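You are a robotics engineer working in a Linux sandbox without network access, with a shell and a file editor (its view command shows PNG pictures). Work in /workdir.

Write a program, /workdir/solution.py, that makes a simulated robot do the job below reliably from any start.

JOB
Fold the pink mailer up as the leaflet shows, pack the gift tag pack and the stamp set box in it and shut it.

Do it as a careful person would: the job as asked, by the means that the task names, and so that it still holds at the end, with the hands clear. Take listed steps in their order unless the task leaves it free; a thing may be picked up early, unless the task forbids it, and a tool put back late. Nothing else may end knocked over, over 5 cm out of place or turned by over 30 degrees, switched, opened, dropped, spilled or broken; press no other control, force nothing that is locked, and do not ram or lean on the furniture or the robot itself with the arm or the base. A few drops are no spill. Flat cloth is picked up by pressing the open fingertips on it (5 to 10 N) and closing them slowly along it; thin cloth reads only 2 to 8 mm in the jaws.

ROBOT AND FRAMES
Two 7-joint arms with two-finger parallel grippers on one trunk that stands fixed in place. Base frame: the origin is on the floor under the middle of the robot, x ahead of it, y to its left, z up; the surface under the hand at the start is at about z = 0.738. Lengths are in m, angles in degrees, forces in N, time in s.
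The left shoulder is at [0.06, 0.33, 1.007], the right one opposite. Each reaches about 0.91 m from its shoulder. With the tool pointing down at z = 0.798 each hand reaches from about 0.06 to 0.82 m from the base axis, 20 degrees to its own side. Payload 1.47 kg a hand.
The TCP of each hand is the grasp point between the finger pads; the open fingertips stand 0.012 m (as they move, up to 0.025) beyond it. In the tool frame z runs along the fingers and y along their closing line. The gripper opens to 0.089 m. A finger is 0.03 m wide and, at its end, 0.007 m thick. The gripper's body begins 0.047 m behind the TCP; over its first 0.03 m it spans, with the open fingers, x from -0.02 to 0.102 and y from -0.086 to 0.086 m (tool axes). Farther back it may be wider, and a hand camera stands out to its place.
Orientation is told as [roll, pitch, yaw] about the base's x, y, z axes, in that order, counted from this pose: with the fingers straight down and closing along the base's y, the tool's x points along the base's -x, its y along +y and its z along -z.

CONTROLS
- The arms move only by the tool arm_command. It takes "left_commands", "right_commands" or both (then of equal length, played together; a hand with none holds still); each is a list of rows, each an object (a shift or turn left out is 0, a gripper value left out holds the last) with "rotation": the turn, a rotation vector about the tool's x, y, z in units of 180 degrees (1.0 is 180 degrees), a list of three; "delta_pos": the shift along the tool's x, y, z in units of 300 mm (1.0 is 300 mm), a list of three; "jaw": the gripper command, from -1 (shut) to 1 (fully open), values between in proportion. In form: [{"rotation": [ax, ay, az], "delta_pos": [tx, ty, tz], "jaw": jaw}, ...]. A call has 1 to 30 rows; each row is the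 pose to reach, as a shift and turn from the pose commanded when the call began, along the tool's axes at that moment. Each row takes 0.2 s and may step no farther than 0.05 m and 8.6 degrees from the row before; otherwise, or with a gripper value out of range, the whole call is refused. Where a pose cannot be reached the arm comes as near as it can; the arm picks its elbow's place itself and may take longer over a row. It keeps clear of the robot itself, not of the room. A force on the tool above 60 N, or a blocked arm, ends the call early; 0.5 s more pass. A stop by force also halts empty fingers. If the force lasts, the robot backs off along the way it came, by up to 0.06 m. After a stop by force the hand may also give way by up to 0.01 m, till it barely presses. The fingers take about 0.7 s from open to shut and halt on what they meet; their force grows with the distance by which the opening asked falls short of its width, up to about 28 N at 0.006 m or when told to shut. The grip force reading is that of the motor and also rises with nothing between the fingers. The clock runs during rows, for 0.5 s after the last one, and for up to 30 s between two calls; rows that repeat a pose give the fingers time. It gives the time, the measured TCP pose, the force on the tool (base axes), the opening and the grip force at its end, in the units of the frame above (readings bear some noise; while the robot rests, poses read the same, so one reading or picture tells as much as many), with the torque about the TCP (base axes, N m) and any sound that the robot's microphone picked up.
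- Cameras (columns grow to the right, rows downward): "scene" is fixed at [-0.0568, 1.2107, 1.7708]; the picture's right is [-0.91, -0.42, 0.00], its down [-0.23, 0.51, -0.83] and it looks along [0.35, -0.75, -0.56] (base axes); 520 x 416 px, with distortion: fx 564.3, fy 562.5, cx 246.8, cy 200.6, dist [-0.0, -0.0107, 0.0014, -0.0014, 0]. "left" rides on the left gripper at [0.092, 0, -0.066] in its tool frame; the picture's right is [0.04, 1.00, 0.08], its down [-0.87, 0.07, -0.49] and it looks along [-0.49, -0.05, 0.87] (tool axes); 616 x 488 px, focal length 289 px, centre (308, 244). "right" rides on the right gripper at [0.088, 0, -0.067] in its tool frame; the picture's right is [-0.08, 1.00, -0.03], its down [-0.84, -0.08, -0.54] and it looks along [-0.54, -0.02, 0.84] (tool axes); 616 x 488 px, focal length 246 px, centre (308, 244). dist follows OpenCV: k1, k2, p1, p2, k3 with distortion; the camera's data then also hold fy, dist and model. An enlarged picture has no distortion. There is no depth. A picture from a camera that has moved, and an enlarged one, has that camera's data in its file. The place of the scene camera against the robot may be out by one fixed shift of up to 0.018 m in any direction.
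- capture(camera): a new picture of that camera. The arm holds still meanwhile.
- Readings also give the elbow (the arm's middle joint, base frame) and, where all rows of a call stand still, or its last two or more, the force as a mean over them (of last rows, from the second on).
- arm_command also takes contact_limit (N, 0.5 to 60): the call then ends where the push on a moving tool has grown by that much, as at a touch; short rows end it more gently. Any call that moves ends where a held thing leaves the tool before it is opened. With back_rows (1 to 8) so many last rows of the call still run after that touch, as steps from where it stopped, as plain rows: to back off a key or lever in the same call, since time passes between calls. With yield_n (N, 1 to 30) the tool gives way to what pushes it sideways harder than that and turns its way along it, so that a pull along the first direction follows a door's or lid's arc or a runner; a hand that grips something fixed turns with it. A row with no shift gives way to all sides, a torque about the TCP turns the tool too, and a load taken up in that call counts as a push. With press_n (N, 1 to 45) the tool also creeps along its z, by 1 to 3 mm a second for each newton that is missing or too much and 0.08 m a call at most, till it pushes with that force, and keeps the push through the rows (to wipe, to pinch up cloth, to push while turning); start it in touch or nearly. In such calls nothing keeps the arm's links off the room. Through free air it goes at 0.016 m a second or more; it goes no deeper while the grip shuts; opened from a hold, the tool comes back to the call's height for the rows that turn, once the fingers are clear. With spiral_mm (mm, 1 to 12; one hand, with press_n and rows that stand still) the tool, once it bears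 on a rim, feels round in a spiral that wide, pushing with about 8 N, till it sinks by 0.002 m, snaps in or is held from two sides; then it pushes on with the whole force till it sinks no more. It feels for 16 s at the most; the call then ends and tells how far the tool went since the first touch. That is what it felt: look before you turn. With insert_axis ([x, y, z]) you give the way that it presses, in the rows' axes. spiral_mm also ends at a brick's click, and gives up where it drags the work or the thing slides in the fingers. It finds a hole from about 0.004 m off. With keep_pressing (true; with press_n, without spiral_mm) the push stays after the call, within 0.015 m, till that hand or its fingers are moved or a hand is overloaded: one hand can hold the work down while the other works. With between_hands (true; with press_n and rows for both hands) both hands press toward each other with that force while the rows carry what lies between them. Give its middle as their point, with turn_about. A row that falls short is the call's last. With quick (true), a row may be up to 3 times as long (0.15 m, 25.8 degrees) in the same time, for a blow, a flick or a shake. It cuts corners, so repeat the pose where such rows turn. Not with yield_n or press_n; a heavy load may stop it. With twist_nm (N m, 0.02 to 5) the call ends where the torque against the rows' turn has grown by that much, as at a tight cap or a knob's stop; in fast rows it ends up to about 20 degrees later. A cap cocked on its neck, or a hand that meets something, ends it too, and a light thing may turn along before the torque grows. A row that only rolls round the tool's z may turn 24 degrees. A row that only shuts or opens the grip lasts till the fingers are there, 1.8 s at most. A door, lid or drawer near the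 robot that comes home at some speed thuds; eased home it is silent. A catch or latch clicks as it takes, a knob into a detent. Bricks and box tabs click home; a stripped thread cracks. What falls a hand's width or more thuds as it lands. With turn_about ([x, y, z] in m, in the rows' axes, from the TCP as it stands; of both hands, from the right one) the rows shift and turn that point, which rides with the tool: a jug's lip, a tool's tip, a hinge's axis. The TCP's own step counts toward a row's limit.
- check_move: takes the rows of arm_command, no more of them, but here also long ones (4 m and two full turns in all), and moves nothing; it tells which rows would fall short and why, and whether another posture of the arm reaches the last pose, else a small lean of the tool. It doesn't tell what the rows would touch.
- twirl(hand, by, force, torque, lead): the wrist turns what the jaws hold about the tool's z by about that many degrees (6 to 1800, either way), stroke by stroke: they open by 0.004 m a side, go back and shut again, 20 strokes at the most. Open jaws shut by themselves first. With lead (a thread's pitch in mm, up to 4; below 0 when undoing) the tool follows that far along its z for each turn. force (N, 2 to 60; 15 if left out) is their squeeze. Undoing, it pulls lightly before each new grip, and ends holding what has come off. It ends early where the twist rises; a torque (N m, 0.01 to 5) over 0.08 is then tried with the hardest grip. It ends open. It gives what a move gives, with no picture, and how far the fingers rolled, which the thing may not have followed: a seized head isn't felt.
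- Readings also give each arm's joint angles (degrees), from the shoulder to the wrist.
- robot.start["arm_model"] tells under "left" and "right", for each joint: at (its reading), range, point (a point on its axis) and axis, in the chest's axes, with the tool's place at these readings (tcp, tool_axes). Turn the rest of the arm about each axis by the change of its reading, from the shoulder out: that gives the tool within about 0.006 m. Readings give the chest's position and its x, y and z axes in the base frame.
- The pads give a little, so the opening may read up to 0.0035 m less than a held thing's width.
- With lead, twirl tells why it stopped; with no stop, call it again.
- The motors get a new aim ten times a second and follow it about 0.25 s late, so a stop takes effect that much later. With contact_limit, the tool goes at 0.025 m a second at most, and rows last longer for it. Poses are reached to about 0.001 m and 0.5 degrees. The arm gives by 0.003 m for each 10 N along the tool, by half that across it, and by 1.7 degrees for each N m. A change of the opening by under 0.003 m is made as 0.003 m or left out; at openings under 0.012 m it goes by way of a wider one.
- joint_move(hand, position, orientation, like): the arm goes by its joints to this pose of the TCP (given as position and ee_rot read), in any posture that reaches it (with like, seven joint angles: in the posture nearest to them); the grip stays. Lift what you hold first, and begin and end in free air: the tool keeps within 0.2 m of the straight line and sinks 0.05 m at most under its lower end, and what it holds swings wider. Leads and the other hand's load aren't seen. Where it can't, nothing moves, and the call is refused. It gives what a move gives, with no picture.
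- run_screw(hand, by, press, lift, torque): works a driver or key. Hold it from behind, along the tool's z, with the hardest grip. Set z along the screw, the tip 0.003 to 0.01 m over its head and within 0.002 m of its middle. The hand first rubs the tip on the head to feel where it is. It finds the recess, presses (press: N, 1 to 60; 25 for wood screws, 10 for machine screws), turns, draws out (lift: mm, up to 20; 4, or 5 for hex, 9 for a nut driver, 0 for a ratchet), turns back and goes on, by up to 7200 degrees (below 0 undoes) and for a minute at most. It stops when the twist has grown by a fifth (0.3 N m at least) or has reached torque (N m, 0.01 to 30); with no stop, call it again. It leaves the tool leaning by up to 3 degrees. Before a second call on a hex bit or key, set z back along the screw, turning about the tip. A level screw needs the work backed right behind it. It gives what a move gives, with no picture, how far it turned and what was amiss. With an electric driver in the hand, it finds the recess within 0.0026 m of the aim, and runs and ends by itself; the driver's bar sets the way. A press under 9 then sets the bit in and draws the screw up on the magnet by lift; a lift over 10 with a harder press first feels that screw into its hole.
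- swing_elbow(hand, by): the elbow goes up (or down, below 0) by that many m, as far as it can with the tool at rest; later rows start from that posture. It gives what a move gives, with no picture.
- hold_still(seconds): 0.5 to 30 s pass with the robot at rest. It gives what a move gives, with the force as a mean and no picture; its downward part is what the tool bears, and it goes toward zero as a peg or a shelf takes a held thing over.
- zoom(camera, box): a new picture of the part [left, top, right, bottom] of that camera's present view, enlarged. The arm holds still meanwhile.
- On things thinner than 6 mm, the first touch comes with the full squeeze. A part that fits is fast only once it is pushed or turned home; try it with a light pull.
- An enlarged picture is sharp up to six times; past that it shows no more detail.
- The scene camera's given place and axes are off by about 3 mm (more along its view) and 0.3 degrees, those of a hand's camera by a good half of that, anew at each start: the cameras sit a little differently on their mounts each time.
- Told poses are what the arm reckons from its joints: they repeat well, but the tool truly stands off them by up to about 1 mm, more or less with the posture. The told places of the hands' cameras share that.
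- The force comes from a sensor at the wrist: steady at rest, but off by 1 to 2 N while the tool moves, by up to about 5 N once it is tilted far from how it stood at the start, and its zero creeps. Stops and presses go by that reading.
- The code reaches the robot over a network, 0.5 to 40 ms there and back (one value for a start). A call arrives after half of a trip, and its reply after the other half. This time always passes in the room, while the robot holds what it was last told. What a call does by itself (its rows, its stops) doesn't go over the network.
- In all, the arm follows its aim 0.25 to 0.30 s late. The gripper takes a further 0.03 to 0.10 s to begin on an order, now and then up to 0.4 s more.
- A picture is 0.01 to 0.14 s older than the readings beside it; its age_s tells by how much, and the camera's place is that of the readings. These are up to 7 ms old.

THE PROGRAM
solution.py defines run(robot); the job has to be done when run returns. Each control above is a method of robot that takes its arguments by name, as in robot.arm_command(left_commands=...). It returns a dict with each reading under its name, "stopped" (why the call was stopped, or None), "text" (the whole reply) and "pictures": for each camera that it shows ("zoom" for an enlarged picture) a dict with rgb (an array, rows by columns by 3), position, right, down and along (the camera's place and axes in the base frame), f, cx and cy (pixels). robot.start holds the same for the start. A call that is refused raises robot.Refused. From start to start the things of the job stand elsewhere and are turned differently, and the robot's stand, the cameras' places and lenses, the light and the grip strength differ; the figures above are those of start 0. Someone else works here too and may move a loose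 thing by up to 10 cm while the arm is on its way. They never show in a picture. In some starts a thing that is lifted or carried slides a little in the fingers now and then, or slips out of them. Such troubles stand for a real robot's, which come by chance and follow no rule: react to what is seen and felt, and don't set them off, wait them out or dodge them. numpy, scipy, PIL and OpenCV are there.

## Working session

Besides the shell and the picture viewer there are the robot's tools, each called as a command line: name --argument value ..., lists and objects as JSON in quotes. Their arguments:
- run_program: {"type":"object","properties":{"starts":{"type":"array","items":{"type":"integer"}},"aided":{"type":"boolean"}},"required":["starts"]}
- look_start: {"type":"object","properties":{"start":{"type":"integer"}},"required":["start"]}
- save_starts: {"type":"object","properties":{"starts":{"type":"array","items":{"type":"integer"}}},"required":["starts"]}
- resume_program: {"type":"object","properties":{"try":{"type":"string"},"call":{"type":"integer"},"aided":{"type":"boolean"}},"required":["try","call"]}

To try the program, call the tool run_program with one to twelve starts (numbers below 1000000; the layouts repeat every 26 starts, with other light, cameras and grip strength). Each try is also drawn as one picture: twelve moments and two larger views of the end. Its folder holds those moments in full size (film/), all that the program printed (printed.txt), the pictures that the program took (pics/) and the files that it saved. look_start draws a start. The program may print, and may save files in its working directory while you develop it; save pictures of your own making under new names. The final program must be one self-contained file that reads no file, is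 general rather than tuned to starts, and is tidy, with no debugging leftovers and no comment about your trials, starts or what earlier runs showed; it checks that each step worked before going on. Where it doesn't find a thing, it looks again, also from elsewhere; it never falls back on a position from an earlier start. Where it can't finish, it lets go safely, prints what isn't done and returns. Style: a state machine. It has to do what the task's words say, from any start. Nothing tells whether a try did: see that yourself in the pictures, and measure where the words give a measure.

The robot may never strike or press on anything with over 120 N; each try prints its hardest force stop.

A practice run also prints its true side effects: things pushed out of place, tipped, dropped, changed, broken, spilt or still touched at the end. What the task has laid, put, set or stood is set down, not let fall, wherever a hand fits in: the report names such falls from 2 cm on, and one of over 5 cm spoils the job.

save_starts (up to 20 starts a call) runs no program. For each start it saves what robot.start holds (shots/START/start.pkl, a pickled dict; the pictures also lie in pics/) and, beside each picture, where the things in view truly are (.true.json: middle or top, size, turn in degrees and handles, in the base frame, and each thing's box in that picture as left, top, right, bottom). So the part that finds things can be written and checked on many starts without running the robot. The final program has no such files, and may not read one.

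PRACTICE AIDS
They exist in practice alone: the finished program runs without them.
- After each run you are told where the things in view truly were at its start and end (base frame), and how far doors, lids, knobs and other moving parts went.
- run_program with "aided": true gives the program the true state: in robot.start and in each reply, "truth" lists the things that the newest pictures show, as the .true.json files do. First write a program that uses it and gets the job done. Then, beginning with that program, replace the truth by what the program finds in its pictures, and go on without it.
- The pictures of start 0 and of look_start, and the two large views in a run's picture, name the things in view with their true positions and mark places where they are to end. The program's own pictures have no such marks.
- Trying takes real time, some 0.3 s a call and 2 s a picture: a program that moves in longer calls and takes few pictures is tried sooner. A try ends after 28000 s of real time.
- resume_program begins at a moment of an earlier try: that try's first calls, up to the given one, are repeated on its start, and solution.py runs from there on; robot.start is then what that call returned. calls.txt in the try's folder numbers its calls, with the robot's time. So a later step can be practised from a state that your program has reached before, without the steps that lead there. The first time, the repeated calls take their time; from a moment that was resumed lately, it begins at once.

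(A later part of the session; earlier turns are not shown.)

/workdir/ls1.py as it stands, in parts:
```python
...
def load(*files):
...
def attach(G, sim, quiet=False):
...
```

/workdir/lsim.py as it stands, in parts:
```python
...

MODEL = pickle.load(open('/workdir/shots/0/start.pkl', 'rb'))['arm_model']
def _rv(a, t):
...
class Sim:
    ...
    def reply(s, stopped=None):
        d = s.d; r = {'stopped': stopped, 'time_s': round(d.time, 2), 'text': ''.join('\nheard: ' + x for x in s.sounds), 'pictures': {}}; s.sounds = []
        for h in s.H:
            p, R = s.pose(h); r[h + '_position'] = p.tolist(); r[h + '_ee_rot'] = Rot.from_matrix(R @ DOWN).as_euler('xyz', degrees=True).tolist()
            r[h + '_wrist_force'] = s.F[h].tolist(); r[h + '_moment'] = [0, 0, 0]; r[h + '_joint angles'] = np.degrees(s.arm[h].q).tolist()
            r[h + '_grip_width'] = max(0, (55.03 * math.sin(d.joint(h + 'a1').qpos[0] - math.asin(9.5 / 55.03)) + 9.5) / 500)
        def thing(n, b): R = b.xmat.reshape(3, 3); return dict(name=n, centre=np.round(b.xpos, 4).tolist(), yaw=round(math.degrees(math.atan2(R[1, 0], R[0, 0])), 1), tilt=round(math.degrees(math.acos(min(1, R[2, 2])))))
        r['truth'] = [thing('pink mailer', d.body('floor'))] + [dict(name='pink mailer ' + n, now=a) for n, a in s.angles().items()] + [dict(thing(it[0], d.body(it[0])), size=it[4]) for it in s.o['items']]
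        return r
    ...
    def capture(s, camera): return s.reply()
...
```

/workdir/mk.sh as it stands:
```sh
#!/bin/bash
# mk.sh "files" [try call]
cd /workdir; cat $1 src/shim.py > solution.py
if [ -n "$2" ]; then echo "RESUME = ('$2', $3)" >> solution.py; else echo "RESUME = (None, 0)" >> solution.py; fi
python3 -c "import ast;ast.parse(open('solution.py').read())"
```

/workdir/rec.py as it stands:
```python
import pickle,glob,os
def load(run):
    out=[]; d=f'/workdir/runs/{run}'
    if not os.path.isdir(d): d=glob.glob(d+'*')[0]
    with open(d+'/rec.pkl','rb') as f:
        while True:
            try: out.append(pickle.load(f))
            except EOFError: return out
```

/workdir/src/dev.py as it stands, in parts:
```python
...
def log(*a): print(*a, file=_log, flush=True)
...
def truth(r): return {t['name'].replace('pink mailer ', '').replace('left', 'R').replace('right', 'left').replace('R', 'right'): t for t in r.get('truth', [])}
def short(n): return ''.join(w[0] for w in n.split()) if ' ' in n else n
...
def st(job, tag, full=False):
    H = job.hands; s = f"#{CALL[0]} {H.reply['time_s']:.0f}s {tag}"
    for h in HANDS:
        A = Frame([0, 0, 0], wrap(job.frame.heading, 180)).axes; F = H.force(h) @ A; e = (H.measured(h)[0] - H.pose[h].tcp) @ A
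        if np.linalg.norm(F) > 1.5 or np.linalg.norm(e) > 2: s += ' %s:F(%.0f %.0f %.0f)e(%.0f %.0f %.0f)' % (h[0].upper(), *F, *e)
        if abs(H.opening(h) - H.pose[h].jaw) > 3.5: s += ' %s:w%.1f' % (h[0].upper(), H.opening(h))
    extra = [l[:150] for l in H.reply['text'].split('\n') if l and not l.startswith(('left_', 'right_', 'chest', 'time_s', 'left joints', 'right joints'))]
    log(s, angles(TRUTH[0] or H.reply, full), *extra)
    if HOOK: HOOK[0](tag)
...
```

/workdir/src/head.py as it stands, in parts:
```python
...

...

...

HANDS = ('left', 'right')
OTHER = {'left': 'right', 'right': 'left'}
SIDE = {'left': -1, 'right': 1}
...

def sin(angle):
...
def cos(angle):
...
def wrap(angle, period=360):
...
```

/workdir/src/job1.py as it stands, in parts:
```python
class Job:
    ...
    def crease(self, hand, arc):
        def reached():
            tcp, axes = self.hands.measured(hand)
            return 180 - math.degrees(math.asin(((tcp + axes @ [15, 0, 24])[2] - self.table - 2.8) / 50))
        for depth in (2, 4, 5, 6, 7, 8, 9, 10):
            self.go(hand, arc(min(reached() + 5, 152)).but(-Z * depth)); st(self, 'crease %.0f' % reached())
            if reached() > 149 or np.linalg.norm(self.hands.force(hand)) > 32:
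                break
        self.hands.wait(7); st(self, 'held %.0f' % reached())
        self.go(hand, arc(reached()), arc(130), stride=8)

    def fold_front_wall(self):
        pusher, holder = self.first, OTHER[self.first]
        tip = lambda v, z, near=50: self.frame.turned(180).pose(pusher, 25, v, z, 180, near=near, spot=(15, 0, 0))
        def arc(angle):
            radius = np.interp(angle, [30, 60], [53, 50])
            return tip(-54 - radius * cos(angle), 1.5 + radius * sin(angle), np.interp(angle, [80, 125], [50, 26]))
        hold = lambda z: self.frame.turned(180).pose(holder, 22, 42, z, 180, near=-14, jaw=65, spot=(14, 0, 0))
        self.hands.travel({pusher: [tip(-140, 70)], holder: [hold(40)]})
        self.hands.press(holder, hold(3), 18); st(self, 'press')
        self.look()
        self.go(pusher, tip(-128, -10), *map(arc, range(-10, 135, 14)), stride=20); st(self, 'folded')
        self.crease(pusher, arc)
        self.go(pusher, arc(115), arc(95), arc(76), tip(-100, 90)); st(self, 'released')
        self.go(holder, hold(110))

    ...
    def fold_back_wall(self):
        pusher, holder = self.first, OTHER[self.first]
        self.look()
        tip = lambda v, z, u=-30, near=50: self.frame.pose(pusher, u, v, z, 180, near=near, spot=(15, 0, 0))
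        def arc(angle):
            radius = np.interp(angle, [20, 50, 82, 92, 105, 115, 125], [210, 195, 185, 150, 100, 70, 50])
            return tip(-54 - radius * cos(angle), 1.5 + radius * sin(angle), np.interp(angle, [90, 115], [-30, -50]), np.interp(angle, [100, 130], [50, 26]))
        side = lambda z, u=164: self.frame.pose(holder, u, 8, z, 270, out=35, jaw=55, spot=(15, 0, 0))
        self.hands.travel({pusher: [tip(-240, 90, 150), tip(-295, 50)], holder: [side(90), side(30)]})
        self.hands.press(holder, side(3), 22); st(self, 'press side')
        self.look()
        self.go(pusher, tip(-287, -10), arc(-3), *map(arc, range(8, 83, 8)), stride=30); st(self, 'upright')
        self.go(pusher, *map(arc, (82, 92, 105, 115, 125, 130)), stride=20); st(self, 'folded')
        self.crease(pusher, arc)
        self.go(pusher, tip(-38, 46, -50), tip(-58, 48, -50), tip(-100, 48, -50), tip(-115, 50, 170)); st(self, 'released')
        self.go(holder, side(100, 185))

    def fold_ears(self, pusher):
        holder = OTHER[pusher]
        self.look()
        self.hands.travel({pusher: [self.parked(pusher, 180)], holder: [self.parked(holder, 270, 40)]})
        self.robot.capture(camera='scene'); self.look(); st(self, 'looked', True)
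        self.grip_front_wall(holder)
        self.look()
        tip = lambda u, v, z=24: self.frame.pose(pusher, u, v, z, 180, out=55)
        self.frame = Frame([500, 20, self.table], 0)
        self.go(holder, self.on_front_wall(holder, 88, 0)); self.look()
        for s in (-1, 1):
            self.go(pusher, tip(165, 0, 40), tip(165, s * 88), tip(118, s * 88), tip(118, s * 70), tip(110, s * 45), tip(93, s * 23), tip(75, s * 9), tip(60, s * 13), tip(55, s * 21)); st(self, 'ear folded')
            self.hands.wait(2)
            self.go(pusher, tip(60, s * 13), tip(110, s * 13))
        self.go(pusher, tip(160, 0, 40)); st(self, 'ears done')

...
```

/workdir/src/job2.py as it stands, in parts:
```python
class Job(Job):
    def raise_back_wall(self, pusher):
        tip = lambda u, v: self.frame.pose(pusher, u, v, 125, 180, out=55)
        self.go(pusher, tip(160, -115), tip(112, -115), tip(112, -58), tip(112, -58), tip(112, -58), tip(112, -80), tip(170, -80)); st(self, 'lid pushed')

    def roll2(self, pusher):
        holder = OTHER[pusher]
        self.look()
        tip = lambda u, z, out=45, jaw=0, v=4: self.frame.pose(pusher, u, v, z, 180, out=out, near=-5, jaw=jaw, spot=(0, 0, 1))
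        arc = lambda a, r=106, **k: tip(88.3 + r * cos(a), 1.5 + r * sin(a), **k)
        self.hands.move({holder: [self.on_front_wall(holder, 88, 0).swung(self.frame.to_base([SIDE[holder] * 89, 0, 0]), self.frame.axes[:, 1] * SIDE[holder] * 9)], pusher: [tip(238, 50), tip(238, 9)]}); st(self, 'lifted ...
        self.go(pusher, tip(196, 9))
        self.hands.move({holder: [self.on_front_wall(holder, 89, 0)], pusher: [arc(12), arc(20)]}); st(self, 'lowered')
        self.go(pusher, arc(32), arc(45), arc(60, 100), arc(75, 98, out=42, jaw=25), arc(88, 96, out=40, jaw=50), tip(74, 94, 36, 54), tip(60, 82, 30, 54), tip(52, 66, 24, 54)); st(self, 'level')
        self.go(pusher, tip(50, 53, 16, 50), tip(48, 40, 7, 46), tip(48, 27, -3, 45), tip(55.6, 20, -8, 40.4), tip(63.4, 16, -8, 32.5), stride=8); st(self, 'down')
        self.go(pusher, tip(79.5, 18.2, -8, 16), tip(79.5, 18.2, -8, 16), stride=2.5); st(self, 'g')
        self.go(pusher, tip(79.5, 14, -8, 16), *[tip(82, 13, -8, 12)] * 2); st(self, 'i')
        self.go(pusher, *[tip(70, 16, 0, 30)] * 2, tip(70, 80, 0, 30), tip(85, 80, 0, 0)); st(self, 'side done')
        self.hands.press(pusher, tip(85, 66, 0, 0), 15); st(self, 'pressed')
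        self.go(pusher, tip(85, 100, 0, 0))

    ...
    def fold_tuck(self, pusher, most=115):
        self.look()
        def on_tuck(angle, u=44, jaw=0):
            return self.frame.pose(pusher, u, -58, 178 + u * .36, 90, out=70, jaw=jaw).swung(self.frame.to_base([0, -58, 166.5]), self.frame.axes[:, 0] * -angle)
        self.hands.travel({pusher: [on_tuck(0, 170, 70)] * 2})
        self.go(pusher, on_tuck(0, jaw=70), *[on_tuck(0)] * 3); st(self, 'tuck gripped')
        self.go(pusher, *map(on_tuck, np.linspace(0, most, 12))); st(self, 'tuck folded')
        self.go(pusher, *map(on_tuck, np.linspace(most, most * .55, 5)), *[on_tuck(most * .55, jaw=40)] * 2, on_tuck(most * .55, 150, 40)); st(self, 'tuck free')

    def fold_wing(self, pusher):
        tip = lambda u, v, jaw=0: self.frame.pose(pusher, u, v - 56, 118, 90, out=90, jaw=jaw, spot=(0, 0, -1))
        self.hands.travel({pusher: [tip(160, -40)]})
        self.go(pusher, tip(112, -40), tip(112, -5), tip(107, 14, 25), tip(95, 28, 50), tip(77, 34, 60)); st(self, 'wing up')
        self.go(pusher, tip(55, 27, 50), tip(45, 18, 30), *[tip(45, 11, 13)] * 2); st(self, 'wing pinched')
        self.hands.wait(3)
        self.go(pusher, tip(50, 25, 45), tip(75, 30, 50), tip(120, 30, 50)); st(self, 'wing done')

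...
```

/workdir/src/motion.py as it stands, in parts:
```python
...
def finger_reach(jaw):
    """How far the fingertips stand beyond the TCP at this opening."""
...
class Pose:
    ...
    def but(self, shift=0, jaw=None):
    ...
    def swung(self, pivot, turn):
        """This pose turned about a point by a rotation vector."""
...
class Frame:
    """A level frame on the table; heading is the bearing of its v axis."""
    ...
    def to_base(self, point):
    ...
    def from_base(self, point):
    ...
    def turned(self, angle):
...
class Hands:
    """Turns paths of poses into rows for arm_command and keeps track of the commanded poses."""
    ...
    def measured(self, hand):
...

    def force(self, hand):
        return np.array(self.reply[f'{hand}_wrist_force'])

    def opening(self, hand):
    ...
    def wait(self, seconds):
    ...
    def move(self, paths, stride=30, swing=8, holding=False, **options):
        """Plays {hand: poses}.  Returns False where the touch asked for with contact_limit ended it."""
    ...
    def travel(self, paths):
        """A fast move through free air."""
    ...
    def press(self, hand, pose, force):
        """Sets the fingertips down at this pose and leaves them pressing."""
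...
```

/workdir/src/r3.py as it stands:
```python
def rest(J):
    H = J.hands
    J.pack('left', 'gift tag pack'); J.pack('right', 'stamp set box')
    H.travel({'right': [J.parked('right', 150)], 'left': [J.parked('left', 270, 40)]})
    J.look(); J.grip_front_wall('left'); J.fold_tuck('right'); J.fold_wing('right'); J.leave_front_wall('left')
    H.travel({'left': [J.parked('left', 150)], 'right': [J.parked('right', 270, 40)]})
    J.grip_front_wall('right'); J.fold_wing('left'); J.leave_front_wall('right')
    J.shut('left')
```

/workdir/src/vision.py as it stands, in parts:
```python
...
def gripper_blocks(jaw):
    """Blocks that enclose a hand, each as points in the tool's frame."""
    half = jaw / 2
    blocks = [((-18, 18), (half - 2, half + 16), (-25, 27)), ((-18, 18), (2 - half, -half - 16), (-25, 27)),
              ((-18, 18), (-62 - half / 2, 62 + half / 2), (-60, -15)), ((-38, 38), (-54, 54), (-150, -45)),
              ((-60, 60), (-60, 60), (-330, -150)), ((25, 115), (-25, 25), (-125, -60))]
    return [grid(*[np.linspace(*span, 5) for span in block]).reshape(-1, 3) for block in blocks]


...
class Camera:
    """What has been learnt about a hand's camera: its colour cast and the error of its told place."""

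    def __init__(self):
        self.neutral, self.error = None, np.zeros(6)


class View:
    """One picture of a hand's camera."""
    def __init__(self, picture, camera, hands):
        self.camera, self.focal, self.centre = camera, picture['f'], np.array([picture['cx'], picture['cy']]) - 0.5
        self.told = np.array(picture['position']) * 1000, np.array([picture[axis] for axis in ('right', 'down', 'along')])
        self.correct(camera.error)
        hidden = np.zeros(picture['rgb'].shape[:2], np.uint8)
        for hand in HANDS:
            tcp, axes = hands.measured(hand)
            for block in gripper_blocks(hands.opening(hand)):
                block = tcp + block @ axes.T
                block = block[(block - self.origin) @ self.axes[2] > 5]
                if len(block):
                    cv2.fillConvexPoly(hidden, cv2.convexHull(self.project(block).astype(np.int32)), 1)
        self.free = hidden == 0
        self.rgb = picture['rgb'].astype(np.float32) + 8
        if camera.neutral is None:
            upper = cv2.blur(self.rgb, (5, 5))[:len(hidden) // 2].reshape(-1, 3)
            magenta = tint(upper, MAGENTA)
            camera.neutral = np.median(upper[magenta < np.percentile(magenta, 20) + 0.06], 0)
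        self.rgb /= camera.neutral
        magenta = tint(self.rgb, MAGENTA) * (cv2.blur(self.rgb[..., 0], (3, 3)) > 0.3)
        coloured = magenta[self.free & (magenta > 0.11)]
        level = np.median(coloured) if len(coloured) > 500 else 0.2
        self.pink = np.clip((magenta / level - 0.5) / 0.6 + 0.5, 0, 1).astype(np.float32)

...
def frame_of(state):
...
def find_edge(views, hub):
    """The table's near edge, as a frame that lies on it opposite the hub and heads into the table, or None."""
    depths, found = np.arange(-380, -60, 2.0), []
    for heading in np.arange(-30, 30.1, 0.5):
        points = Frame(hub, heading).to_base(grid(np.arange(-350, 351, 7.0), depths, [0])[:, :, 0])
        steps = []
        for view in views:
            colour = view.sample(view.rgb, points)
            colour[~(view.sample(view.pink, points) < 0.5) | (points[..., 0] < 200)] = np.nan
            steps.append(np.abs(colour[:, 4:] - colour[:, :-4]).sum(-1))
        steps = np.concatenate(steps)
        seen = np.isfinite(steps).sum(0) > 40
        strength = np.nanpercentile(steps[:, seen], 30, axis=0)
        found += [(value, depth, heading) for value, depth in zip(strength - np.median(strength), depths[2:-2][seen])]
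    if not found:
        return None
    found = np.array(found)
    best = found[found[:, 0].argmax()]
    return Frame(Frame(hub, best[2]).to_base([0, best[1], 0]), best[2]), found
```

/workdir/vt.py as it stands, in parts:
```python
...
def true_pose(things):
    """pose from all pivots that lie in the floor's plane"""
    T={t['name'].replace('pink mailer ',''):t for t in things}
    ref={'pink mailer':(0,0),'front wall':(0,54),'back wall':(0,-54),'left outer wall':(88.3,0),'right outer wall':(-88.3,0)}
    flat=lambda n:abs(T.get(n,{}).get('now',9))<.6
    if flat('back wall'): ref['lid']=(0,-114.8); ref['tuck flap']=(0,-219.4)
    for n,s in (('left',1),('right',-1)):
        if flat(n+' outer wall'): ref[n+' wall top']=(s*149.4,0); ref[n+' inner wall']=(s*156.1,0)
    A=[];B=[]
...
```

```bash
cd /workdir && python3 - <<'E'
s=open('src/vision.py').read()
s=s.replace('''    def __init__(self):
        self.neutral, self.error = None, np.zeros(6)''','''    def __init__(self, hand):
        self.hand, self.neutral, self.error = hand, None, np.zeros(6)''')
s=s.replace("for block in gripper_blocks(hands.opening(hand)):","for block in gripper_blocks(hands.opening(hand))[:4 if hand == camera.hand else None]:")
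s=s.replace('''    """Blocks that enclose a hand, each as points in the tool's frame."""''','''    """Blocks round the fingers, links, body, wrist and camera of a hand, each as points in the tool's frame."""''')
s=s.replace('''    found = np.array(found)
    best = found[found[:, 0].argmax()]
    return Frame(Frame(hub, best[2]).to_base([0, best[1], 0]), best[2]), found
''','''    strongest, _, heading = max(found)
    depth = max(depth for value, depth, other in found if other == heading and value > 0.45 * strongest) - 3
    return Frame(Frame(hub, heading).to_base([0, depth, 0]), heading) if strongest > 0.06 else None
''')
open('src/vision.py','w').write(s)
E
cat > src/job.py <<'E'
# ---------------------------------------------------------------- the steps of the job

ITEMS = ('gift tag pack', 'stamp set box')
TURN_DEPTH = 170                # how far from the table's edge the blank's hub lies while it is turned
REACH = 670                     # level distance from its shoulder up to which a hand can stand upright
HAND_LENGTH = 290               # from the fingertips to the wrist


class Job:
    def __init__(self, robot):
        self.robot, self.hands = robot, Hands(robot)
        self.eyes = Eyes(robot, self.hands)
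        self.shoulder = {hand: np.array(robot.start['arm_model'][hand]['point'][1][:2]) * 1000 for hand in HANDS}
        self.edge = self.bench = self.holder = None

    @property
    def frame(self):
        return frame_of(self.eyes.state)

    def angle(self, panel):
        return self.eyes.state.get(panel, 0)

    def go(self, hand, *poses, **options):
        return self.hands.move({hand: list(poses)}, **options)

    def distance(self, hand, point):
        return np.linalg.norm(point[:2] - self.shoulder[hand])

    def reaching(self, hand, pose):
        """An upright pose, leaning toward the shoulder as far as the arm's length asks."""
        way = np.r_[self.shoulder[hand] - pose.point[:2], 0] / self.distance(hand, pose.point)
        lean = math.degrees(math.asin(np.clip((self.distance(hand, pose.point) - REACH) / HAND_LENGTH, 0, 0.7)))
        return pose.swung(pose.point, np.cross(Z, way) * lean)

    def lookout(self, hand):
        u = self.bench.from_base(self.frame.origin)[0] * SIDE[hand]
        return self.bench.pose(hand, u + 150, 15, 200, 270, out=20, jaw=self.hands.pose[hand].jaw)

    def watch(self, *panels):
        """Looks at the mailer from the side with each hand that is free."""
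        free = [hand for hand in HANDS if hand != self.holder]
        self.hands.travel({hand: [self.lookout(hand)] * 3 for hand in free})
        self.eyes.look(free, panels)

    def survey(self):
        room = Frame([0, 0, self.eyes.state['z']], 0)
        self.hands.travel({hand: [room.pose(hand, 200, 500, 360, 180, near=17)] * 3 for hand in HANDS})
        self.edge = self.eyes.survey()
        depth = np.clip(500 + self.edge.from_base(room.origin)[1], 110, 190)
        self.bench = Frame(self.edge.to_base([0, depth, 0]), self.edge.heading)
        self.watch()

    def slide(self, goal):
        """Presses both hands on the flat blank and slides it to this frame."""
        start, end = self.frame.to_base([0, -25, 0]), goal.to_base([0, -25, 0])
        turn = wrap(goal.heading - self.frame.heading) * 1.08

        def pose(hand, share, z):
            middle = start + (end - start) * min(2 * share, 1)
            point = Frame(middle, self.edge.heading + turn * (share - 0.5)).to_base([SIDE[hand] * 110, 0, z])
            return self.reaching(hand, Frame(point, self.edge.heading + turn * (share - 0.5)).pose(hand, 0, 0, 0, 180))

        def path(*stops):
            return {hand: [pose(hand, *stop) for stop in stops] for hand in HANDS}
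        self.hands.travel(path((0, 90), (0, 90), (0, 90)))
        self.eyes.look(HANDS)
        self.hands.move(path((0, 8)))
        self.hands.move(path(*[(0, 8)] * 6, *[(share, 8) for share in np.linspace(0, 1, 7)]), stride=15, press_n=10); st(self, 'slid')
        self.eyes.touched(np.mean([self.hands.lowest(hand) for hand in HANDS]) - BOARD)
        self.hands.move(path((1, 30)))
        self.hands.travel(path((1, 200), (1, 200), (1, 200)))
        self.eyes.expect(goal)
        self.eyes.look(HANDS)

    def turned_about_hub(self, heading, depth=TURN_DEPTH):
        return Frame(Frame(self.edge.to_base([0, depth, 0]), heading).to_base(-HUB), heading)

    def overhang(self, v):
        return -self.edge.from_base(self.frame.to_base([0, v, 0]))[1]

    def line_up(self):
        turn = wrap(self.edge.heading + 180 - self.frame.heading)
        strokes = math.ceil(abs(turn) / 70 + 1e-9)
        self.slide(self.turned_about_hub(self.frame.heading + turn / strokes, TURN_DEPTH if abs(turn) > 25 else 130))

    def lined_up(self):
        return abs(wrap(self.edge.heading + 180 - self.frame.heading)) < 5 and 25 < self.overhang(114.4) < 40

    def pusher_and_holder(self):
        pusher = min(HANDS, key=lambda hand: abs(self.distance(hand, self.edge.to_base([0, 100, 0])) - 510))
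        return pusher, OTHER[pusher]

    def crease(self, hand, arc):
        def reached():
            tcp, axes = self.hands.measured(hand)
            return 180 - math.degrees(math.asin(min((self.frame.from_base(tcp + axes @ [15, 0, 24])[2] - 2.8) / 50, 1)))
        for depth in (2, 4, 5, 6, 7, 8, 9, 10):
            self.go(hand, arc(min(reached() + 5, 152)).but(-Z * depth))
            if reached() > 149 or np.linalg.norm(self.hands.force(hand)) > 32:
                break
        self.hands.wait(7); st(self, 'held %.0f' % reached())
        self.go(hand, arc(reached()), arc(130), stride=8)

    def fold_front_wall(self):
        pusher, holder = self.pusher_and_holder()

        def tip(v, z, near=50):
            return self.frame.turned(180).pose(pusher, 25, v, z, 180, near=near, spot=(15, 0, 0))

        def arc(angle):
            radius = np.interp(angle, [30, 60], [53, 50])
            return tip(-54 - radius * cos(angle), 1.5 + radius * sin(angle), np.interp(angle, [80, 125], [50, 26]))

        def hold(z):
            return self.frame.turned(180).pose(holder, 22, 42, z, 180, near=-14, jaw=65, spot=(14, 0, 0))
        self.hands.travel({pusher: [tip(-140, 170), tip(-140, 70)], holder: [self.hands.pose[holder], hold(40)]})
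        self.hands.press(holder, hold(3), 18); st(self, 'press')
        self.eyes.look([pusher])
        self.go(pusher, tip(-128, -10), *map(arc, range(-10, 135, 14)), stride=20); st(self, 'folded')
        self.crease(pusher, arc)
        self.go(pusher, arc(115), arc(95), arc(76), tip(-100, 90), tip(-100, 110).but(self.edge.axes[:, 0] * SIDE[pusher] * 90))
        self.go(holder, hold(110))
        self.watch('front wall')

    def on_front_wall(self, hand, angle, jaw, height=28, out=20, frame=None):
        return (frame or self.frame).pose(hand, 33, 54 + height * cos(angle), 1.5 + height * sin(angle), 270,
                                          out=out, near=angle - 90, jaw=jaw)

    def grip_front_wall(self, hand, **how):
        angle = self.angle('front wall')
        self.hands.travel({hand: [self.on_front_wall(hand, angle, 40, 85, **how)] * 2})
        self.go(hand, self.on_front_wall(hand, angle, 40, **how), *[self.on_front_wall(hand, angle, 0, **how)] * 2); st(self, 'gripped')
        self.holder = hand

    def leave_front_wall(self):
        hand, self.holder = self.holder, None
        if hand:
            self.go(hand, self.on_front_wall(hand, 87, 0), *[self.on_front_wall(hand, 87, 40)] * 2, self.on_front_wall(hand, 87, 40, 85)); st(self, 'left')

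    def turn_round(self):
        hand = min(HANDS, key=lambda hand: self.distance(hand, self.edge.to_base([0, 290, 0])))
        heading = wrap(self.frame.heading - 90 * SIDE[hand]) + 90 * SIDE[hand]
        self.hands.travel({OTHER[hand]: [self.lookout(OTHER[hand]).but(self.bench.axes[:, 0] * -SIDE[hand] * 130)]})
        self.grip_front_wall(hand, out=0, frame=Frame(self.frame.origin, heading))
        overhang = np.interp(-self.edge.from_base([0, 0, 0])[1], [330, 450], [32, 70])
        frames = [self.turned_about_hub(heading) for heading in np.linspace(heading, self.edge.heading, 24)]
        frames.append(self.turned_about_hub(self.edge.heading, 227 - overhang))
        self.go(hand, *[self.on_front_wall(hand, 100, 0, out=0, frame=frame) for frame in frames], swing=8.5); st(self, 'turned')
        self.eyes.expect(frames[-1])
        self.go(hand, self.on_front_wall(hand, 95, 50, out=0), self.on_front_wall(hand, 95, 50, 100, out=10))
        self.holder = None
        self.watch('front wall')

    def fold_back_wall(self):
        pusher, holder = self.pusher_and_holder()

        def tip(v, z, u=-30, near=50):
            return self.frame.pose(pusher, u, v, z, 180, near=near, spot=(15, 0, 0))

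        def arc(angle):
            radius = np.interp(angle, [20, 50, 82, 92, 105, 115, 125], [210, 195, 185, 150, 100, 70, 50])
            return tip(-54 - radius * cos(angle), 1.5 + radius * sin(angle),
                       np.interp(angle, [90, 115], [-30, -50]), np.interp(angle, [100, 130], [50, 26]))

        def hold(z, u=164):
            return self.frame.pose(holder, u, 8, z, 270, out=35, jaw=55, spot=(15, 0, 0))
        self.hands.travel({pusher: [tip(-240, 110, 60), tip(-290, 60)], holder: [hold(90), hold(30)]})
        self.hands.press(holder, hold(3), 22); st(self, 'press side')
        self.eyes.look([pusher])
        self.go(pusher, tip(-285, -10), arc(-3), *map(arc, range(8, 83, 8))); st(self, 'upright')
        self.go(pusher, *map(arc, (82, 92, 105, 115, 125, 130)), stride=20); st(self, 'folded')
        self.crease(pusher, arc)
        self.go(pusher, tip(-38, 46, -50), tip(-58, 48, -50), tip(-100, 48, -50), tip(-125, 60, 170)); st(self, 'released')
        self.go(holder, hold(100, 185))
        self.hands.travel({pusher: [self.frame.pose(pusher, 220, -90, 170, 200, near=15)]})
        self.watch('back wall')

    def hold(self, hand, aside=0):
        """Takes the mailer by its front wall and sets it on the bench, so far toward this hand's side."""
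        if self.holder != hand:
            if self.holder:
                self.leave_front_wall()
                self.watch()
            self.grip_front_wall(hand)
        goal = Frame(self.bench.to_base([SIDE[hand] * aside, 0, 0]), self.bench.heading)
        self.eyes.expect(goal)
        self.hands.move({hand: [self.on_front_wall(hand, 88, 0)], OTHER[hand]: [self.lookout(OTHER[hand])]}); st(self, 'held')
        self.watch('front wall')

    def fold_ears(self, pusher):
        def tip(u, v, z=24):
            return self.frame.pose(pusher, u, v, z, 180, out=np.interp(u, [110, 160], [55, 42]))
        self.hold(OTHER[pusher])
        self.hands.travel({pusher: [tip(160, 0, 60)]})
        for way in (-1, 1):
            stroke = [(160, 88), (118, 88), (118, 70), (110, 45), (93, 23), (75, 9), (60, 13), (55, 21)]
            self.go(pusher, tip(160, 0, 30), *[tip(u, way * v) for u, v in stroke]); st(self, 'ear folded')
            self.hands.wait(2)
            self.go(pusher, tip(60, way * 13), tip(110, way * 13))
        self.go(pusher, tip(160, 0, 60))
        self.watch(f'{pusher} back ear', f'{pusher} front ear')

    def raise_back_wall(self, pusher):
        def tip(u, v):
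            return self.frame.pose(pusher, u, v, 125, 180, out=55)
        self.hands.travel({pusher: [tip(165, 0), tip(165, -115)]})
        self.go(pusher, tip(112, -115), *[tip(112, -58)] * 3, tip(112, -80), tip(170, -80)); st(self, 'lid pushed')

    def roll_side_wall(self, pusher):
        holder = OTHER[pusher]

        def tip(u, z, out=45, jaw=0):
            return self.frame.pose(pusher, u, 4, z, 180, out=out, near=-5, jaw=jaw, spot=(0, 0, 1))

        def arc(angle, radius=106, **how):
            return tip(88.3 + radius * cos(angle), 1.5 + radius * sin(angle), **how)
        self.hold(holder, 50 if self.angle(f'{holder} outer wall') > 80 else 0)
        self.raise_back_wall(pusher)
        tipped = self.on_front_wall(holder, 88, 0).swung(self.frame.to_base([SIDE[holder] * 89, 0, 0]),
                                                         self.frame.axes[:, 1] * SIDE[holder] * 9)
        self.hands.move({holder: [tipped], pusher: [tip(234, 70, 36), tip(234, 9, 36)]}); st(self, 'lifted')
        self.go(pusher, tip(196, 9)); st(self, 'under')
        self.hands.move({holder: [self.on_front_wall(holder, 89, 0)], pusher: [arc(12), arc(20)]}); st(self, 'lowered')
        self.go(pusher, arc(32), arc(45), arc(60, 100), arc(75, 98, out=42, jaw=25), arc(88, 96, out=40, jaw=50),
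                tip(74, 94, 36, 54), tip(60, 82, 30, 54), tip(52, 66, 24, 54)); st(self, 'level')
        self.go(pusher, tip(50, 53, 16, 50), tip(48, 40, 7, 46), tip(48, 27, -3, 45), tip(55.6, 20, -8, 40.4), tip(63.4, 16, -8, 32.5), stride=8); st(self, 'down')
        self.go(pusher, *[tip(79.5, 18.2, -8, 16)] * 2, stride=2.5); st(self, 'g')
        self.go(pusher, tip(79.5, 14, -8, 16), *[tip(82, 13, -8, 12)] * 2); st(self, 'i')
        self.go(pusher, *[tip(70, 16, 0, 30)] * 2, tip(70, 80, 0, 30), tip(85, 80, 0, 0)); st(self, 'side done')
        self.hands.press(pusher, tip(85, 66, 0, 0), 15); st(self, 'pressed')
        self.go(pusher, tip(85, 80, 0, 0), tip(130, 110, 10, 0))
        self.watch(f'{pusher} outer wall', f'{pusher} wall top', f'{pusher} inner wall')

    def pack(self, name):
        self.leave_front_wall()
        self.watch()
        item = self.eyes.items[name]
        hand = 'right' if self.frame.from_base(item.frame.origin)[0] > 0 else 'left'

        def at(z, jaw):
            return item.frame.pose(hand, 0, 0, z, 180, near=-5, jaw=jaw)

        def put(z, jaw):
            return self.frame.pose(hand, 58 - item.width / 2, item.length / 2 - 49, z, 180, out=-6, near=-9, jaw=jaw)
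        self.hands.travel({hand: [at(200, 80), at(70, 80), at(70, 80), at(70, 80)]})
        item = self.eyes.look_at_item(name, hand)
        grip = item.width - 4
        self.go(hand, at(15, 80), *[at(8, grip)] * 3); st(self, 'gripped %.0f' % self.hands.reply[hand + '_finger_force'])
        self.go(hand, at(90, grip), put(90, grip).but(self.frame.axes[:, 1] * 15), put(85, grip)); st(self, 'above')
        self.eyes.look([hand, OTHER[hand]])
        self.go(hand, put(28, grip))
        self.go(hand, put(8, grip), stride=3, contact_limit=4); st(self, 'down')
        here = self.hands.pose[hand].but(Z, jaw=grip + 8)
        self.go(hand, *[here] * 3, put(110, grip + 8)); st(self, 'packed')
        self.eyes.look([hand])
        self.watch()

    def fold_tuck(self, pusher, most=115):
        def on_tuck(angle, u=44, jaw=0):
            upright = self.frame.pose(pusher, u, -58, 178 + u * .36, 90, out=70, jaw=jaw)
            return upright.swung(self.frame.to_base([0, -58, 166.5]), self.frame.axes[:, 0] * -angle)
        self.hold(OTHER[pusher], 80)
        self.hands.travel({pusher: [on_tuck(0, 130, 70)] * 2})
        self.go(pusher, on_tuck(0, jaw=70), *[on_tuck(0)] * 3); st(self, 'tuck gripped')
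        self.go(pusher, *map(on_tuck, np.linspace(0, most, 12))); st(self, 'tuck folded')
        self.go(pusher, *map(on_tuck, np.linspace(most, most * .55, 5)), *[on_tuck(most * .55, jaw=40)] * 2, on_tuck(most * .55, 130, 40)); st(self, 'tuck free')
        self.watch('tuck flap')

    def fold_wing(self, pusher):
        def tip(u, v, jaw=0):
            return self.frame.pose(pusher, u, v - 56, 118, 90, out=90, jaw=jaw, spot=(0, 0, -1))
        self.hold(OTHER[pusher], 80)
        self.hands.travel({pusher: [tip(150, -40)] * 2})
        self.go(pusher, tip(112, -40), tip(112, -5), tip(107, 14, 25), tip(95, 28, 50), tip(77, 34, 60)); st(self, 'wing up')
        self.go(pusher, tip(55, 27, 50), tip(45, 18, 30), *[tip(45, 11, 13)] * 2); st(self, 'wing pinched')
        self.hands.wait(3)
        self.go(pusher, tip(50, 25, 45), tip(75, 30, 50), tip(120, 30, 50))
        self.watch(f'{pusher} lid wing')

    def shut(self):
        self.hold(self.holder or 'left')
        self.leave_front_wall()
        self.watch()
        pusher = min(HANDS, key=lambda hand: self.distance(hand, self.frame.origin))
        holder = OTHER[pusher]

        def behind(u, v, z):
            place = Frame(self.frame.to_base([SIDE[holder] * u, v, 0]), self.frame.heading - SIDE[holder] * 24)
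            return place.pose(holder, 0, 0, z, 180, out=55, spot=(15.5, 0, 0))

        def cage(lid, tuck, near=0, lift=0, d=30, jaw=None):
            a = lid + tuck
            v = 104.6 * sin(lid) + d * sin(a) - 1.5 * cos(a)
            z = 104.6 * cos(lid) + d * cos(a) + 1.5 * sin(a)
            jaw = jaw or (v * cos(lid) - z * sin(lid) + 1.5) / cos(lid + near)
            return self.frame.pose(pusher, 0, v - 54, z + 62.3 + lift, 270, near=near, jaw=jaw, spot=(0, 0, 1))

        def top(v, z, jaw=75, near=-5):
            return self.frame.pose(pusher, 0, v, z, 270, near=near, jaw=jaw, spot=(0, 0, -1))
        self.hands.travel({holder: [behind(190, -20, 170), behind(170, -90, 120), behind(120, -90, 60)]})
        self.go(holder, behind(0, -80, 35), behind(0, -57, 35)); st(self, 'behind')
        self.hands.travel({pusher: [self.lookout(pusher).but(Z * 30, jaw=65), *[cage(0, 60, lift=45, jaw=65)] * 2]})
        self.go(pusher, cage(-2, 60, jaw=65), cage(3, 85, jaw=65), cage(10, 105, jaw=55), cage(12, 107), stride=15); st(self, 'caged')
        self.go(pusher, cage(20, 112), cage(32, 118), cage(45, 121, -5), stride=15); st(self, 'half')
        self.go(pusher, cage(58, 121, -10), stride=15); st(self, 'over')
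        self.go(pusher, cage(68, 115, -12), stride=10); st(self, 'entered')
        self.go(pusher, top(-2, 76), stride=10); st(self, 'in')
        self.go(pusher, top(-2, 65), stride=10); st(self, 'down')
        self.go(pusher, top(-2, 90), top(35, 90, 0, 0)); st(self, 'up')
        self.hands.press(pusher, top(35, 64, 0, 0), 10); st(self, 'pressed')
        self.go(pusher, top(35, 130, 0, 0))
        self.go(holder, behind(0, -80, 35), behind(120, -90, 110))
        self.watch('lid')


E
python3 - <<'E'
s=open('/workdir/src/motion.py').read()
s=s.replace('''    def force(self, hand):''','''    def lowest(self, hand):
        """Height of the lowest corner of the shut fingertips."""
        tcp, axes = self.measured(hand)
        return tcp[2] + axes[2, 2] * finger_reach(0) - np.abs(axes[2, :2]) @ [15, 5]

    def force(self, hand):''')
open('/workdir/src/motion.py','w').write(s)
s=open('/workdir/src/dev.py').read()
s=s.replace("'left joints', 'right joints')","'left joints', 'right joints', 'the forces', 'force', 'mean')")
open('/workdir/src/dev.py','w').write(s)
E
cat > src/fake.py <<'E'
class Item:
    def __init__(s, frame, width, length): s.frame, s.width, s.length = frame, width, length
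class Eyes:
    def __init__(s, robot, hands):
        s.robot, s.hands, s.state, s.items = robot, hands, {'z': 742.}, {}; s.cams = {h: Camera(h) for h in HANDS}; s.local = hasattr(type(robot), 'tick')
    def look(s, hands, panels=()):
        T = {}; V = []
        for h in hands:
            r = s.robot.capture(camera=h); T.update(truth(r))
            if not s.local: V.append(View(r['pictures'][h], s.cams[h], s.hands))
        if 'pink mailer' not in T: T.update(truth(s.robot.capture(camera='scene'))); log('(scene)')
        if 'pink mailer' in T:
            m = T['pink mailer']; s.state.update(x=m['centre'][0] * 1000, y=m['centre'][1] * 1000, heading=wrap(m['yaw'] - 90))
            if not s.items: s.state['z'] = m['centre'][2] * 1000 - 1.7
        s.state.update({k: v['now'] for k, v in T.items() if 'now' in v})
        for n in ITEMS:
            if n in T:
                t = T[n]; size = np.array(t['size']) * 1000
                s.items[n] = Item(Frame([t['centre'][0] * 1000, t['centre'][1] * 1000, s.state['z']], wrap(t['yaw'] + (90 if size[1] > size[0] else 0), 180)), *sorted(size[:2]))
        if panels: log('  #%d look' % CALL[0], *['%s=%.0f' % (short(k), v) for k, v in s.state.items() if abs(v) > 2])
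        return V
    def survey(s):
        V = s.look(HANDS); hub = frame_of(s.state).to_base(HUB)
        if s.local:
            e = Frame([0, 0, s.state['z']], s.robot.o['turn']); e = Frame(e.to_base([e.from_base(hub)[0], s.robot.o['edge'] * 1000, 0]), e.heading)
        else: e = find_edge(V, hub)
        log('edge', e.origin, e.heading); return e
    def expect(s, f): s.state.update(x=f.origin[0], y=f.origin[1], heading=wrap(f.heading))
    def touched(s, z): log('touched %.1f vs %.1f' % (z, s.state['z']))
    def look_at_item(s, n, h): s.look([h]); return s.items[n]
E
cat > src/r4.py <<'E'
def run(robot):
    J = Job(robot); J.survey()
    for _ in range(7):
        if J.lined_up(): break
        J.line_up()
    J.fold_front_wall(); J.turn_round(); J.fold_back_wall()
    a = min(HANDS, key=lambda h: J.distance(h, J.frame.origin)); b = OTHER[a]
    J.fold_ears(b); J.fold_ears(a); J.roll_side_wall(a); J.roll_side_wall(b)
    J.hold(a)
    for n in ITEMS: J.pack(n)
    J.fold_tuck(a); J.fold_wing(a); J.fold_wing(b); J.shut()
E
cat > ls3.py <<'E'
from ls1 import *
import pickle, json, glob
EDGE = {6: (.300, 14.5), 10: (.441, 9), 1: (.322, -12), 7: (.338, 0), 5: (.39, -10), 11: (.37, -14)}
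def make(s, **kw):
    T = {t['name']: t for f in glob.glob(f'shots/{s}/pics/*.true.json') for t in json.load(open(f))['things']}; m = T['pink mailer']
    sim = lsim.Sim(edge=EDGE[s][0], turn=EDGE[s][1], x=m['centre'][0], y=m['centre'][1], yaw=m['yaw'], items=[(n, *T[n]['centre'][:2], T[n]['yaw'], T[n]['size'], c) for n, c in (('gift tag pack', '1 .6 .2'), ('stamp set box', '.1 .6 .6'))], **kw)
    sim.start['arm_model'] = lsim.MODEL; return sim
if __name__ == '__main__':
    G = load('head', 'dev', 'motion', 'model', 'vision', 'fake', 'job', 'r4')
    sim = make(int(sys.argv[1]), **eval('dict(%s)' % ''.join(sys.argv[2:]))); attach(G, sim)
    try: G['run'](sim)
    finally: pickle.dump((sim.o, sim.frames), open('/tmp/frames.pkl', 'wb'))
E
time python3 ls3.py 6 2>&1 | grep -v "look\|touched" | cut -c1-170
```

```text
edge [267.3 164.7 744.8] 14.5
#0 13s slid L:F(-2 -1 9)e(0 0 0) R:F(3 1 11)e(0 0 0) M(394 190 746) -159 t0
#1 21s slid L:F(-0 -3 10)e(0 0 0) R:F(0 3 11)e(0 0 0) M(354 186 746) -164 t0
#2 27s press L:F(0 2 18)e(0 -0 0) M(353 186 746) -164 t0
#3 31s folded L:F(0 4 17)e(0 1 -0) R:F(-0 -5 3)e(-0 -2 0) M(362 187 746) -163 t0 fw=121
#4 41s held 149 L:F(-1 7 17)e(-0 2 -0) R:F(2 -17 23)e(1 -6 7) M(366 188 746) -162 t0 fw=132 lfe=-10 rfe=-10
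#5 53s gripped L:F(0 -0 2)e(0 -0 1) M(377 192 746) -160 t0 fw=80 lfe=-0 rfe=-0
#6 59s turned L:F(-0 -1 2)e(-0 -0 1) M(500 225 746) 14 t0 fw=100
#7 66s press side L:F(-6 -0 23)e(0 0 0) M(489 220 746) 15 t0 fw=80
#8 69s upright L:F(0 0 29)e(3 0 -0) M(492 218 746) 16 t0 bw=70 lid=14 tf=3
#9 72s folded L:F(2 1 27)e(4 0 -0) R:F(0 -5 7)e(0 -1 3) M(495 218 746) 17 t0 bw=125 lbe=-4 lid=4 rbe=-4 tf=0
#10 83s held 154 L:F(-2 3 25)e(2 1 0) R:F(4 -10 16)e(1 -3 6) M(521 230 746) 25 t0 bw=128 lbe=-6 rbe=-6
#11 88s released L:F(-1 1 26)e(3 0 0) M(526 232 746) 27 t0 bw=77 lbe=-0 rbe=-0
      ! r:camera/lid=1
#12 95s gripped L:F(-0 0 2)e(-0 0 1) M(526 232 746) 27 t0
#13 96s held L:F(0 1 2)e(-0 0 1) M(452 212 746) 15 t0 fw=88
#14 101s ear folded L:F(-2 -0 1)e(-1 -0 0) R:F(2 1 0)e(0 1 0) M(451 213 746) 14 t0 bw=73 rbe=141
#15 107s ear folded L:F(-2 1 1)e(-1 0 0) R:F(2 -1 -0)e(0 -1 -0) M(451 213 746) 15 t0 bw=77 rbe=76 rfe=151
#16 115s left M(451 212 746) 15 t0 fw=80 rfe=81
#17 120s gripped R:F(0 0 2)e(-0 -0 1) M(451 212 746) 15 t0
#18 120s held R:F(-0 -0 2)e(-1 -0 1) M(451 212 746) 14 t0 fw=88
#19 126s ear folded L:F(-2 1 0)e(-1 0 0) R:F(2 -0 1)e(0 -0 0) M(451 211 746) 15 t0 bw=72 lbe=142
#20 132s ear folded L:F(-2 -1 -0)e(-1 -0 0) R:F(2 1 1)e(0 0 0) M(451 212 746) 14 t0 bw=78 lbe=77 lfe=150
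#21 139s held M(451 212 746) 14 t0 lfe=81
#22 144s lid pushed M(451 212 746) 14 t0
#23 146s lifted M(451 210 760) 14 t8 row=8
#24 147s under M(451 210 759) 14 t8
#25 148s lowered M(451 212 747) 15 t0 lfe=83 liw=5 low=24 lwt=6 row=-0
      ! l:riba/riw=1
#26 150s level L:F(-1 0 3)e(-0 0 1) R:F(2 0 0)e(0 -0 0) M(451 211 746) 14 t0 lbe=91 lfe=90 liw=21 low=90 lwt=69
      ! l:riba/riw=2
#27 152s down L:F(-0 -0 3)e(0 -0 -0) M(451 211 746) 14 t0 bw=81 lbe=89 liw=70 lwt=91
#28 154s g M(451 212 746) 14 t0 liw=90 heard: a click
#29 155s i L:F(2 0 7)e(1 0 2) M(451 212 746) 14 t0
#30 157s side done M(451 212 746) 14 t0
#31 159s pressed L:F(-0 1 15)e(0 0 0) M(451 212 746) 14 t0
#32 164s left M(451 212 746) 14 t0 fw=83
#33 168s gripped L:F(-0 0 2)e(-0 0 1) M(451 212 746) 14 t0
#34 169s held L:F(1 0 2)e(0 0 1) M(439 260 746) 15 t0 fw=88
#35 174s lid pushed M(439 260 746) 15 t0
#36 176s lifted M(438 262 759) 15 t8
#37 177s under M(438 262 759) 15 t8
#38 178s lowered M(439 260 746) 14 t0 riw=5 row=24 rwt=6
      ! r:ribb/liw=2
#39 180s level L:F(-2 -0 1)e(-1 -0 0) R:F(1 0 3)e(-0 -0 1) M(438 261 746) 14 t0 rbe=90 rfe=90 riw=20 row=90 rwt=71
      ! r:ribb/liw=3
#40 182s down L:F(-2 0 1)e(-1 0 0) R:F(0 -0 3)e(-0 -0 1) M(439 261 746) 14 t0 riw=65 rwt=94
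#41 184s g M(439 260 746) 14 t0 riw=90 rwt=90 heard: a click
#42 185s i R:F(-0 0 9)e(-1 -0 3) M(438 260 746) 14 t0
#43 187s side done M(439 260 746) 14 t0
#44 189s pressed R:F(0 1 15)e(-0 -0 0) M(439 260 746) 14 t0
#45 193s held M(451 212 746) 14 t0
#46 196s left M(451 212 746) 14 t0 fw=85
Traceback (most recent call last):
  File "/workdir/ls3.py", line 11, in <module>
    try: G['run'](sim)
         ~~~~~~~~^^^^^
  File "<string>", line 837, in run
  File "<string>", line 760, in pack
KeyError: 'left_finger_force'
real	0m34.630s
user	0m34.600s
sys	0m0.084s
```

```bash
cd /workdir
sed -i "s/r\[h + '_moment'\] = \[0, 0, 0\];/r[h + '_moment'] = [0, 0, 0]; r[h + '_finger_force'] = abs(d.actuator_force[s.H.index(h)]) * 9;/" lsim.py
(python3 ls3.py 6 2>&1 | grep -v "look\|touched" | cut -c1-170 | sed -n '/^#46/,$p') & (python3 ls3.py 10 2>&1 | grep -v "look\|touched" | cut -c1-150 | grep -A1 "IK\|slid\|held 1\|FORCE\|Error\|Trouble" > /tmp/o10); wait; cat /tmp/o10
```

```text
#46 196s left M(451 212 746) 14 t0 fw=85
#47 201s gripped 18 L:F(-0 -1 2)e(-0 -0 1) L:w48.9 M(451 212 746) 14 t0
#48 204s above L:w48.9 M(451 212 746) 14 t0
#49 207s down L:w48.9 M(451 212 746) 14 t0
#50 209s packed M(451 212 746) 14 t0
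#51 215s gripped 18 R:F(-0 -0 2)e(-0 -0 1) R:w47.9 M(451 212 746) 14 t0 fw=84
#52 218s above R:w47.9 M(451 212 746) 14 t0
#53 221s down R:w47.9 M(451 212 746) 14 t0
#54 223s packed M(451 212 746) 14 t0
#55 227s gripped R:F(0 0 2)e(0 0 1) M(451 212 746) 14 t0
#56 229s held R:F(-1 0 2)e(-0 0 1) M(471 136 746) 14 t0 fw=88
#57 235s tuck gripped L:F(1 5 -1)e(0 0 1) R:F(-1 0 3)e(-0 -0 0) M(471 135 746) 14 t0 bw=85 lid=6
#58 240s tuck folded L:F(-1 0 1)e(-0 0 1) M(471 135 746) 15 t0 lid=8 tf=113
#59 243s tuck free M(471 135 746) 14 t0 lid=3 tf=60
#60 246s held M(471 135 746) 14 t0
#61 252s wing up L:F(-2 -0 0)e(-1 0 0) R:F(2 0 0)e(1 0 0) M(471 134 746) 15 t0 bw=91 llw=90
      ! l:ribb/rlw=4 r:body/tf=1 IK left
#62 254s wing pinched L:F(-5 -1 1)e(-1 -0 0) R:F(4 1 0)e(1 0 0) M(472 133 746) 15 t0 bw=88 llw=160
#63 263s left M(471 134 746) 15 t0 bw=81 fw=86 llw=90
#64 267s gripped L:F(-0 0 2)e(-0 0 1) M(471 134 746) 15 t0
#65 269s held L:F(1 0 2)e(0 0 0) M(431 289 746) 15 t0 fw=88
#66 274s wing up L:F(-2 0 1)e(-1 0 0) R:F(2 -0 0)e(1 0 0) M(431 290 746) 14 t0 bw=91 rlw=89
      ! r:riba/llw=3 l:body/tf=1 l:body/rlw=0
#67 276s wing pinched L:F(-4 1 1)e(-1 0 0) R:F(5 -1 1)e(2 -0 0) M(430 291 746) 14 t0 bw=88 rlw=159
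#68 284s held M(451 213 746) 14 t0 bw=81 rlw=89
#69 287s left M(451 213 746) 14 t0 fw=86
#70 292s behind M(454 214 746) 14 t0 bw=84 fw=84
      ! r:body/lid=2
#71 296s caged L:F(-0 0 2)e(0 0 1) M(454 214 746) 14 t0 bw=90 lid=10 tf=108
      ! r:body/lid=0
#72 297s half L:F(-0 1 4)e(0 0 2) M(453 214 746) 14 t0 fw=81 lid=40 tf=122
#73 298s over L:F(0 2 6)e(0 1 2) M(449 212 746) 14 t0 lid=55 tf=117
#74 299s entered L:F(0 3 7)e(0 1 2) R:F(0 -2 0)e(0 -1 0) M(449 212 746) 14 t0 lid=64 tf=111
#75 301s in L:F(0 -2 5)e(0 -1 2) M(462 216 746) 14 t0 lid=69 tf=97
#76 301s down L:F(0 1 10)e(0 0 3) M(462 216 746) 14 t0 lid=83 tf=93
#77 303s up L:F(0 0 13)e(0 0 5) L:w38.0 M(472 219 746) 14 t0 bw=86 lid=61 tf=124
#78 305s pressed L:F(0 2 14)e(0 0 0) L:w32.7 M(469 218 752) 14 t6 bw=81 lid=92 tf=105
#0 13s slid L:F(1 -3 11)e(0 0 0) R:F(-1 4 13)e(0 0 0) M(633 98 746) -58 t0
#1 22s slid L:F(2 -2 10)e(0 0 0) R:F(-3 3 12)e(0 0 0) M(593 95 746) -91 t0
#2 30s slid L:F(-4 0 10)e(0 0 0) R:F(4 -0 11)e(0 0 0) M(568 101 746) -115 t0
#3 39s slid L:F(-3 -1 11)e(0 0 0) R:F(4 1 13)e(0 0 0) M(545 129 746) -160 t0
#4 47s slid L:F(-1 -3 12)e(0 0 0) R:F(1 3 11)e(0 0 0) M(516 126 746) -169 t0
#5 53s press R:F(-0 2 18)e(0 0 0) M(516 126 746) -169 t0
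--
#7 67s held 151 L:F(-2 -17 23)e(-1 -5 7) R:F(2 7 17)e(1 2 -0) M(530 130 746) -174 t0 fw=132 lfe=-10 rfe=-10
#8 79s gripped L:F(0 -0 2)e(0 0 1) M(542 132 746) -175 t0 fw=80 lfe=-0 rfe=-0
      !  IK right IK left
#9 85s turned M(632 145 746) 9 t0 fw=100
--
#13 109s held 153 L:F(-3 -9 16)e(-1 -3 5) R:F(3 3 25)e(-2 1 -0) M(651 148 746) -0 t0 bw=127 lbe=-6 rbe=-6
#14 113s released R:F(1 1 26)e(-3 0 -0) M(656 148 746) -2 t0 bw=77 lbe=-0 rbe=-0
--
      !  IK left
#16 122s held L:F(0 1 2)e(0 0 0) M(538 130 746) 9 t0 fw=88
```

```bash
cd /workdir && python3 - <<'E'
s=open('src/job.py').read()
s=s.replace('''        strokes = math.ceil(abs(turn) / 70 + 1e-9)
        self.slide(self.turned_about_hub(self.frame.heading + turn / strokes, TURN_DEPTH if abs(turn) > 25 else 130))''','''        self.slide(self.turned_about_hub(self.frame.heading + np.clip(turn, -75, 75), TURN_DEPTH if abs(turn) > 35 else 128))''')
open('src/job.py','w').write(s)
E
./mk.sh "src/head.py src/dev.py src/motion.py src/model.py src/vision.py src/fake.py src/job.py src/r4.py"
```

```text
(no output)
```

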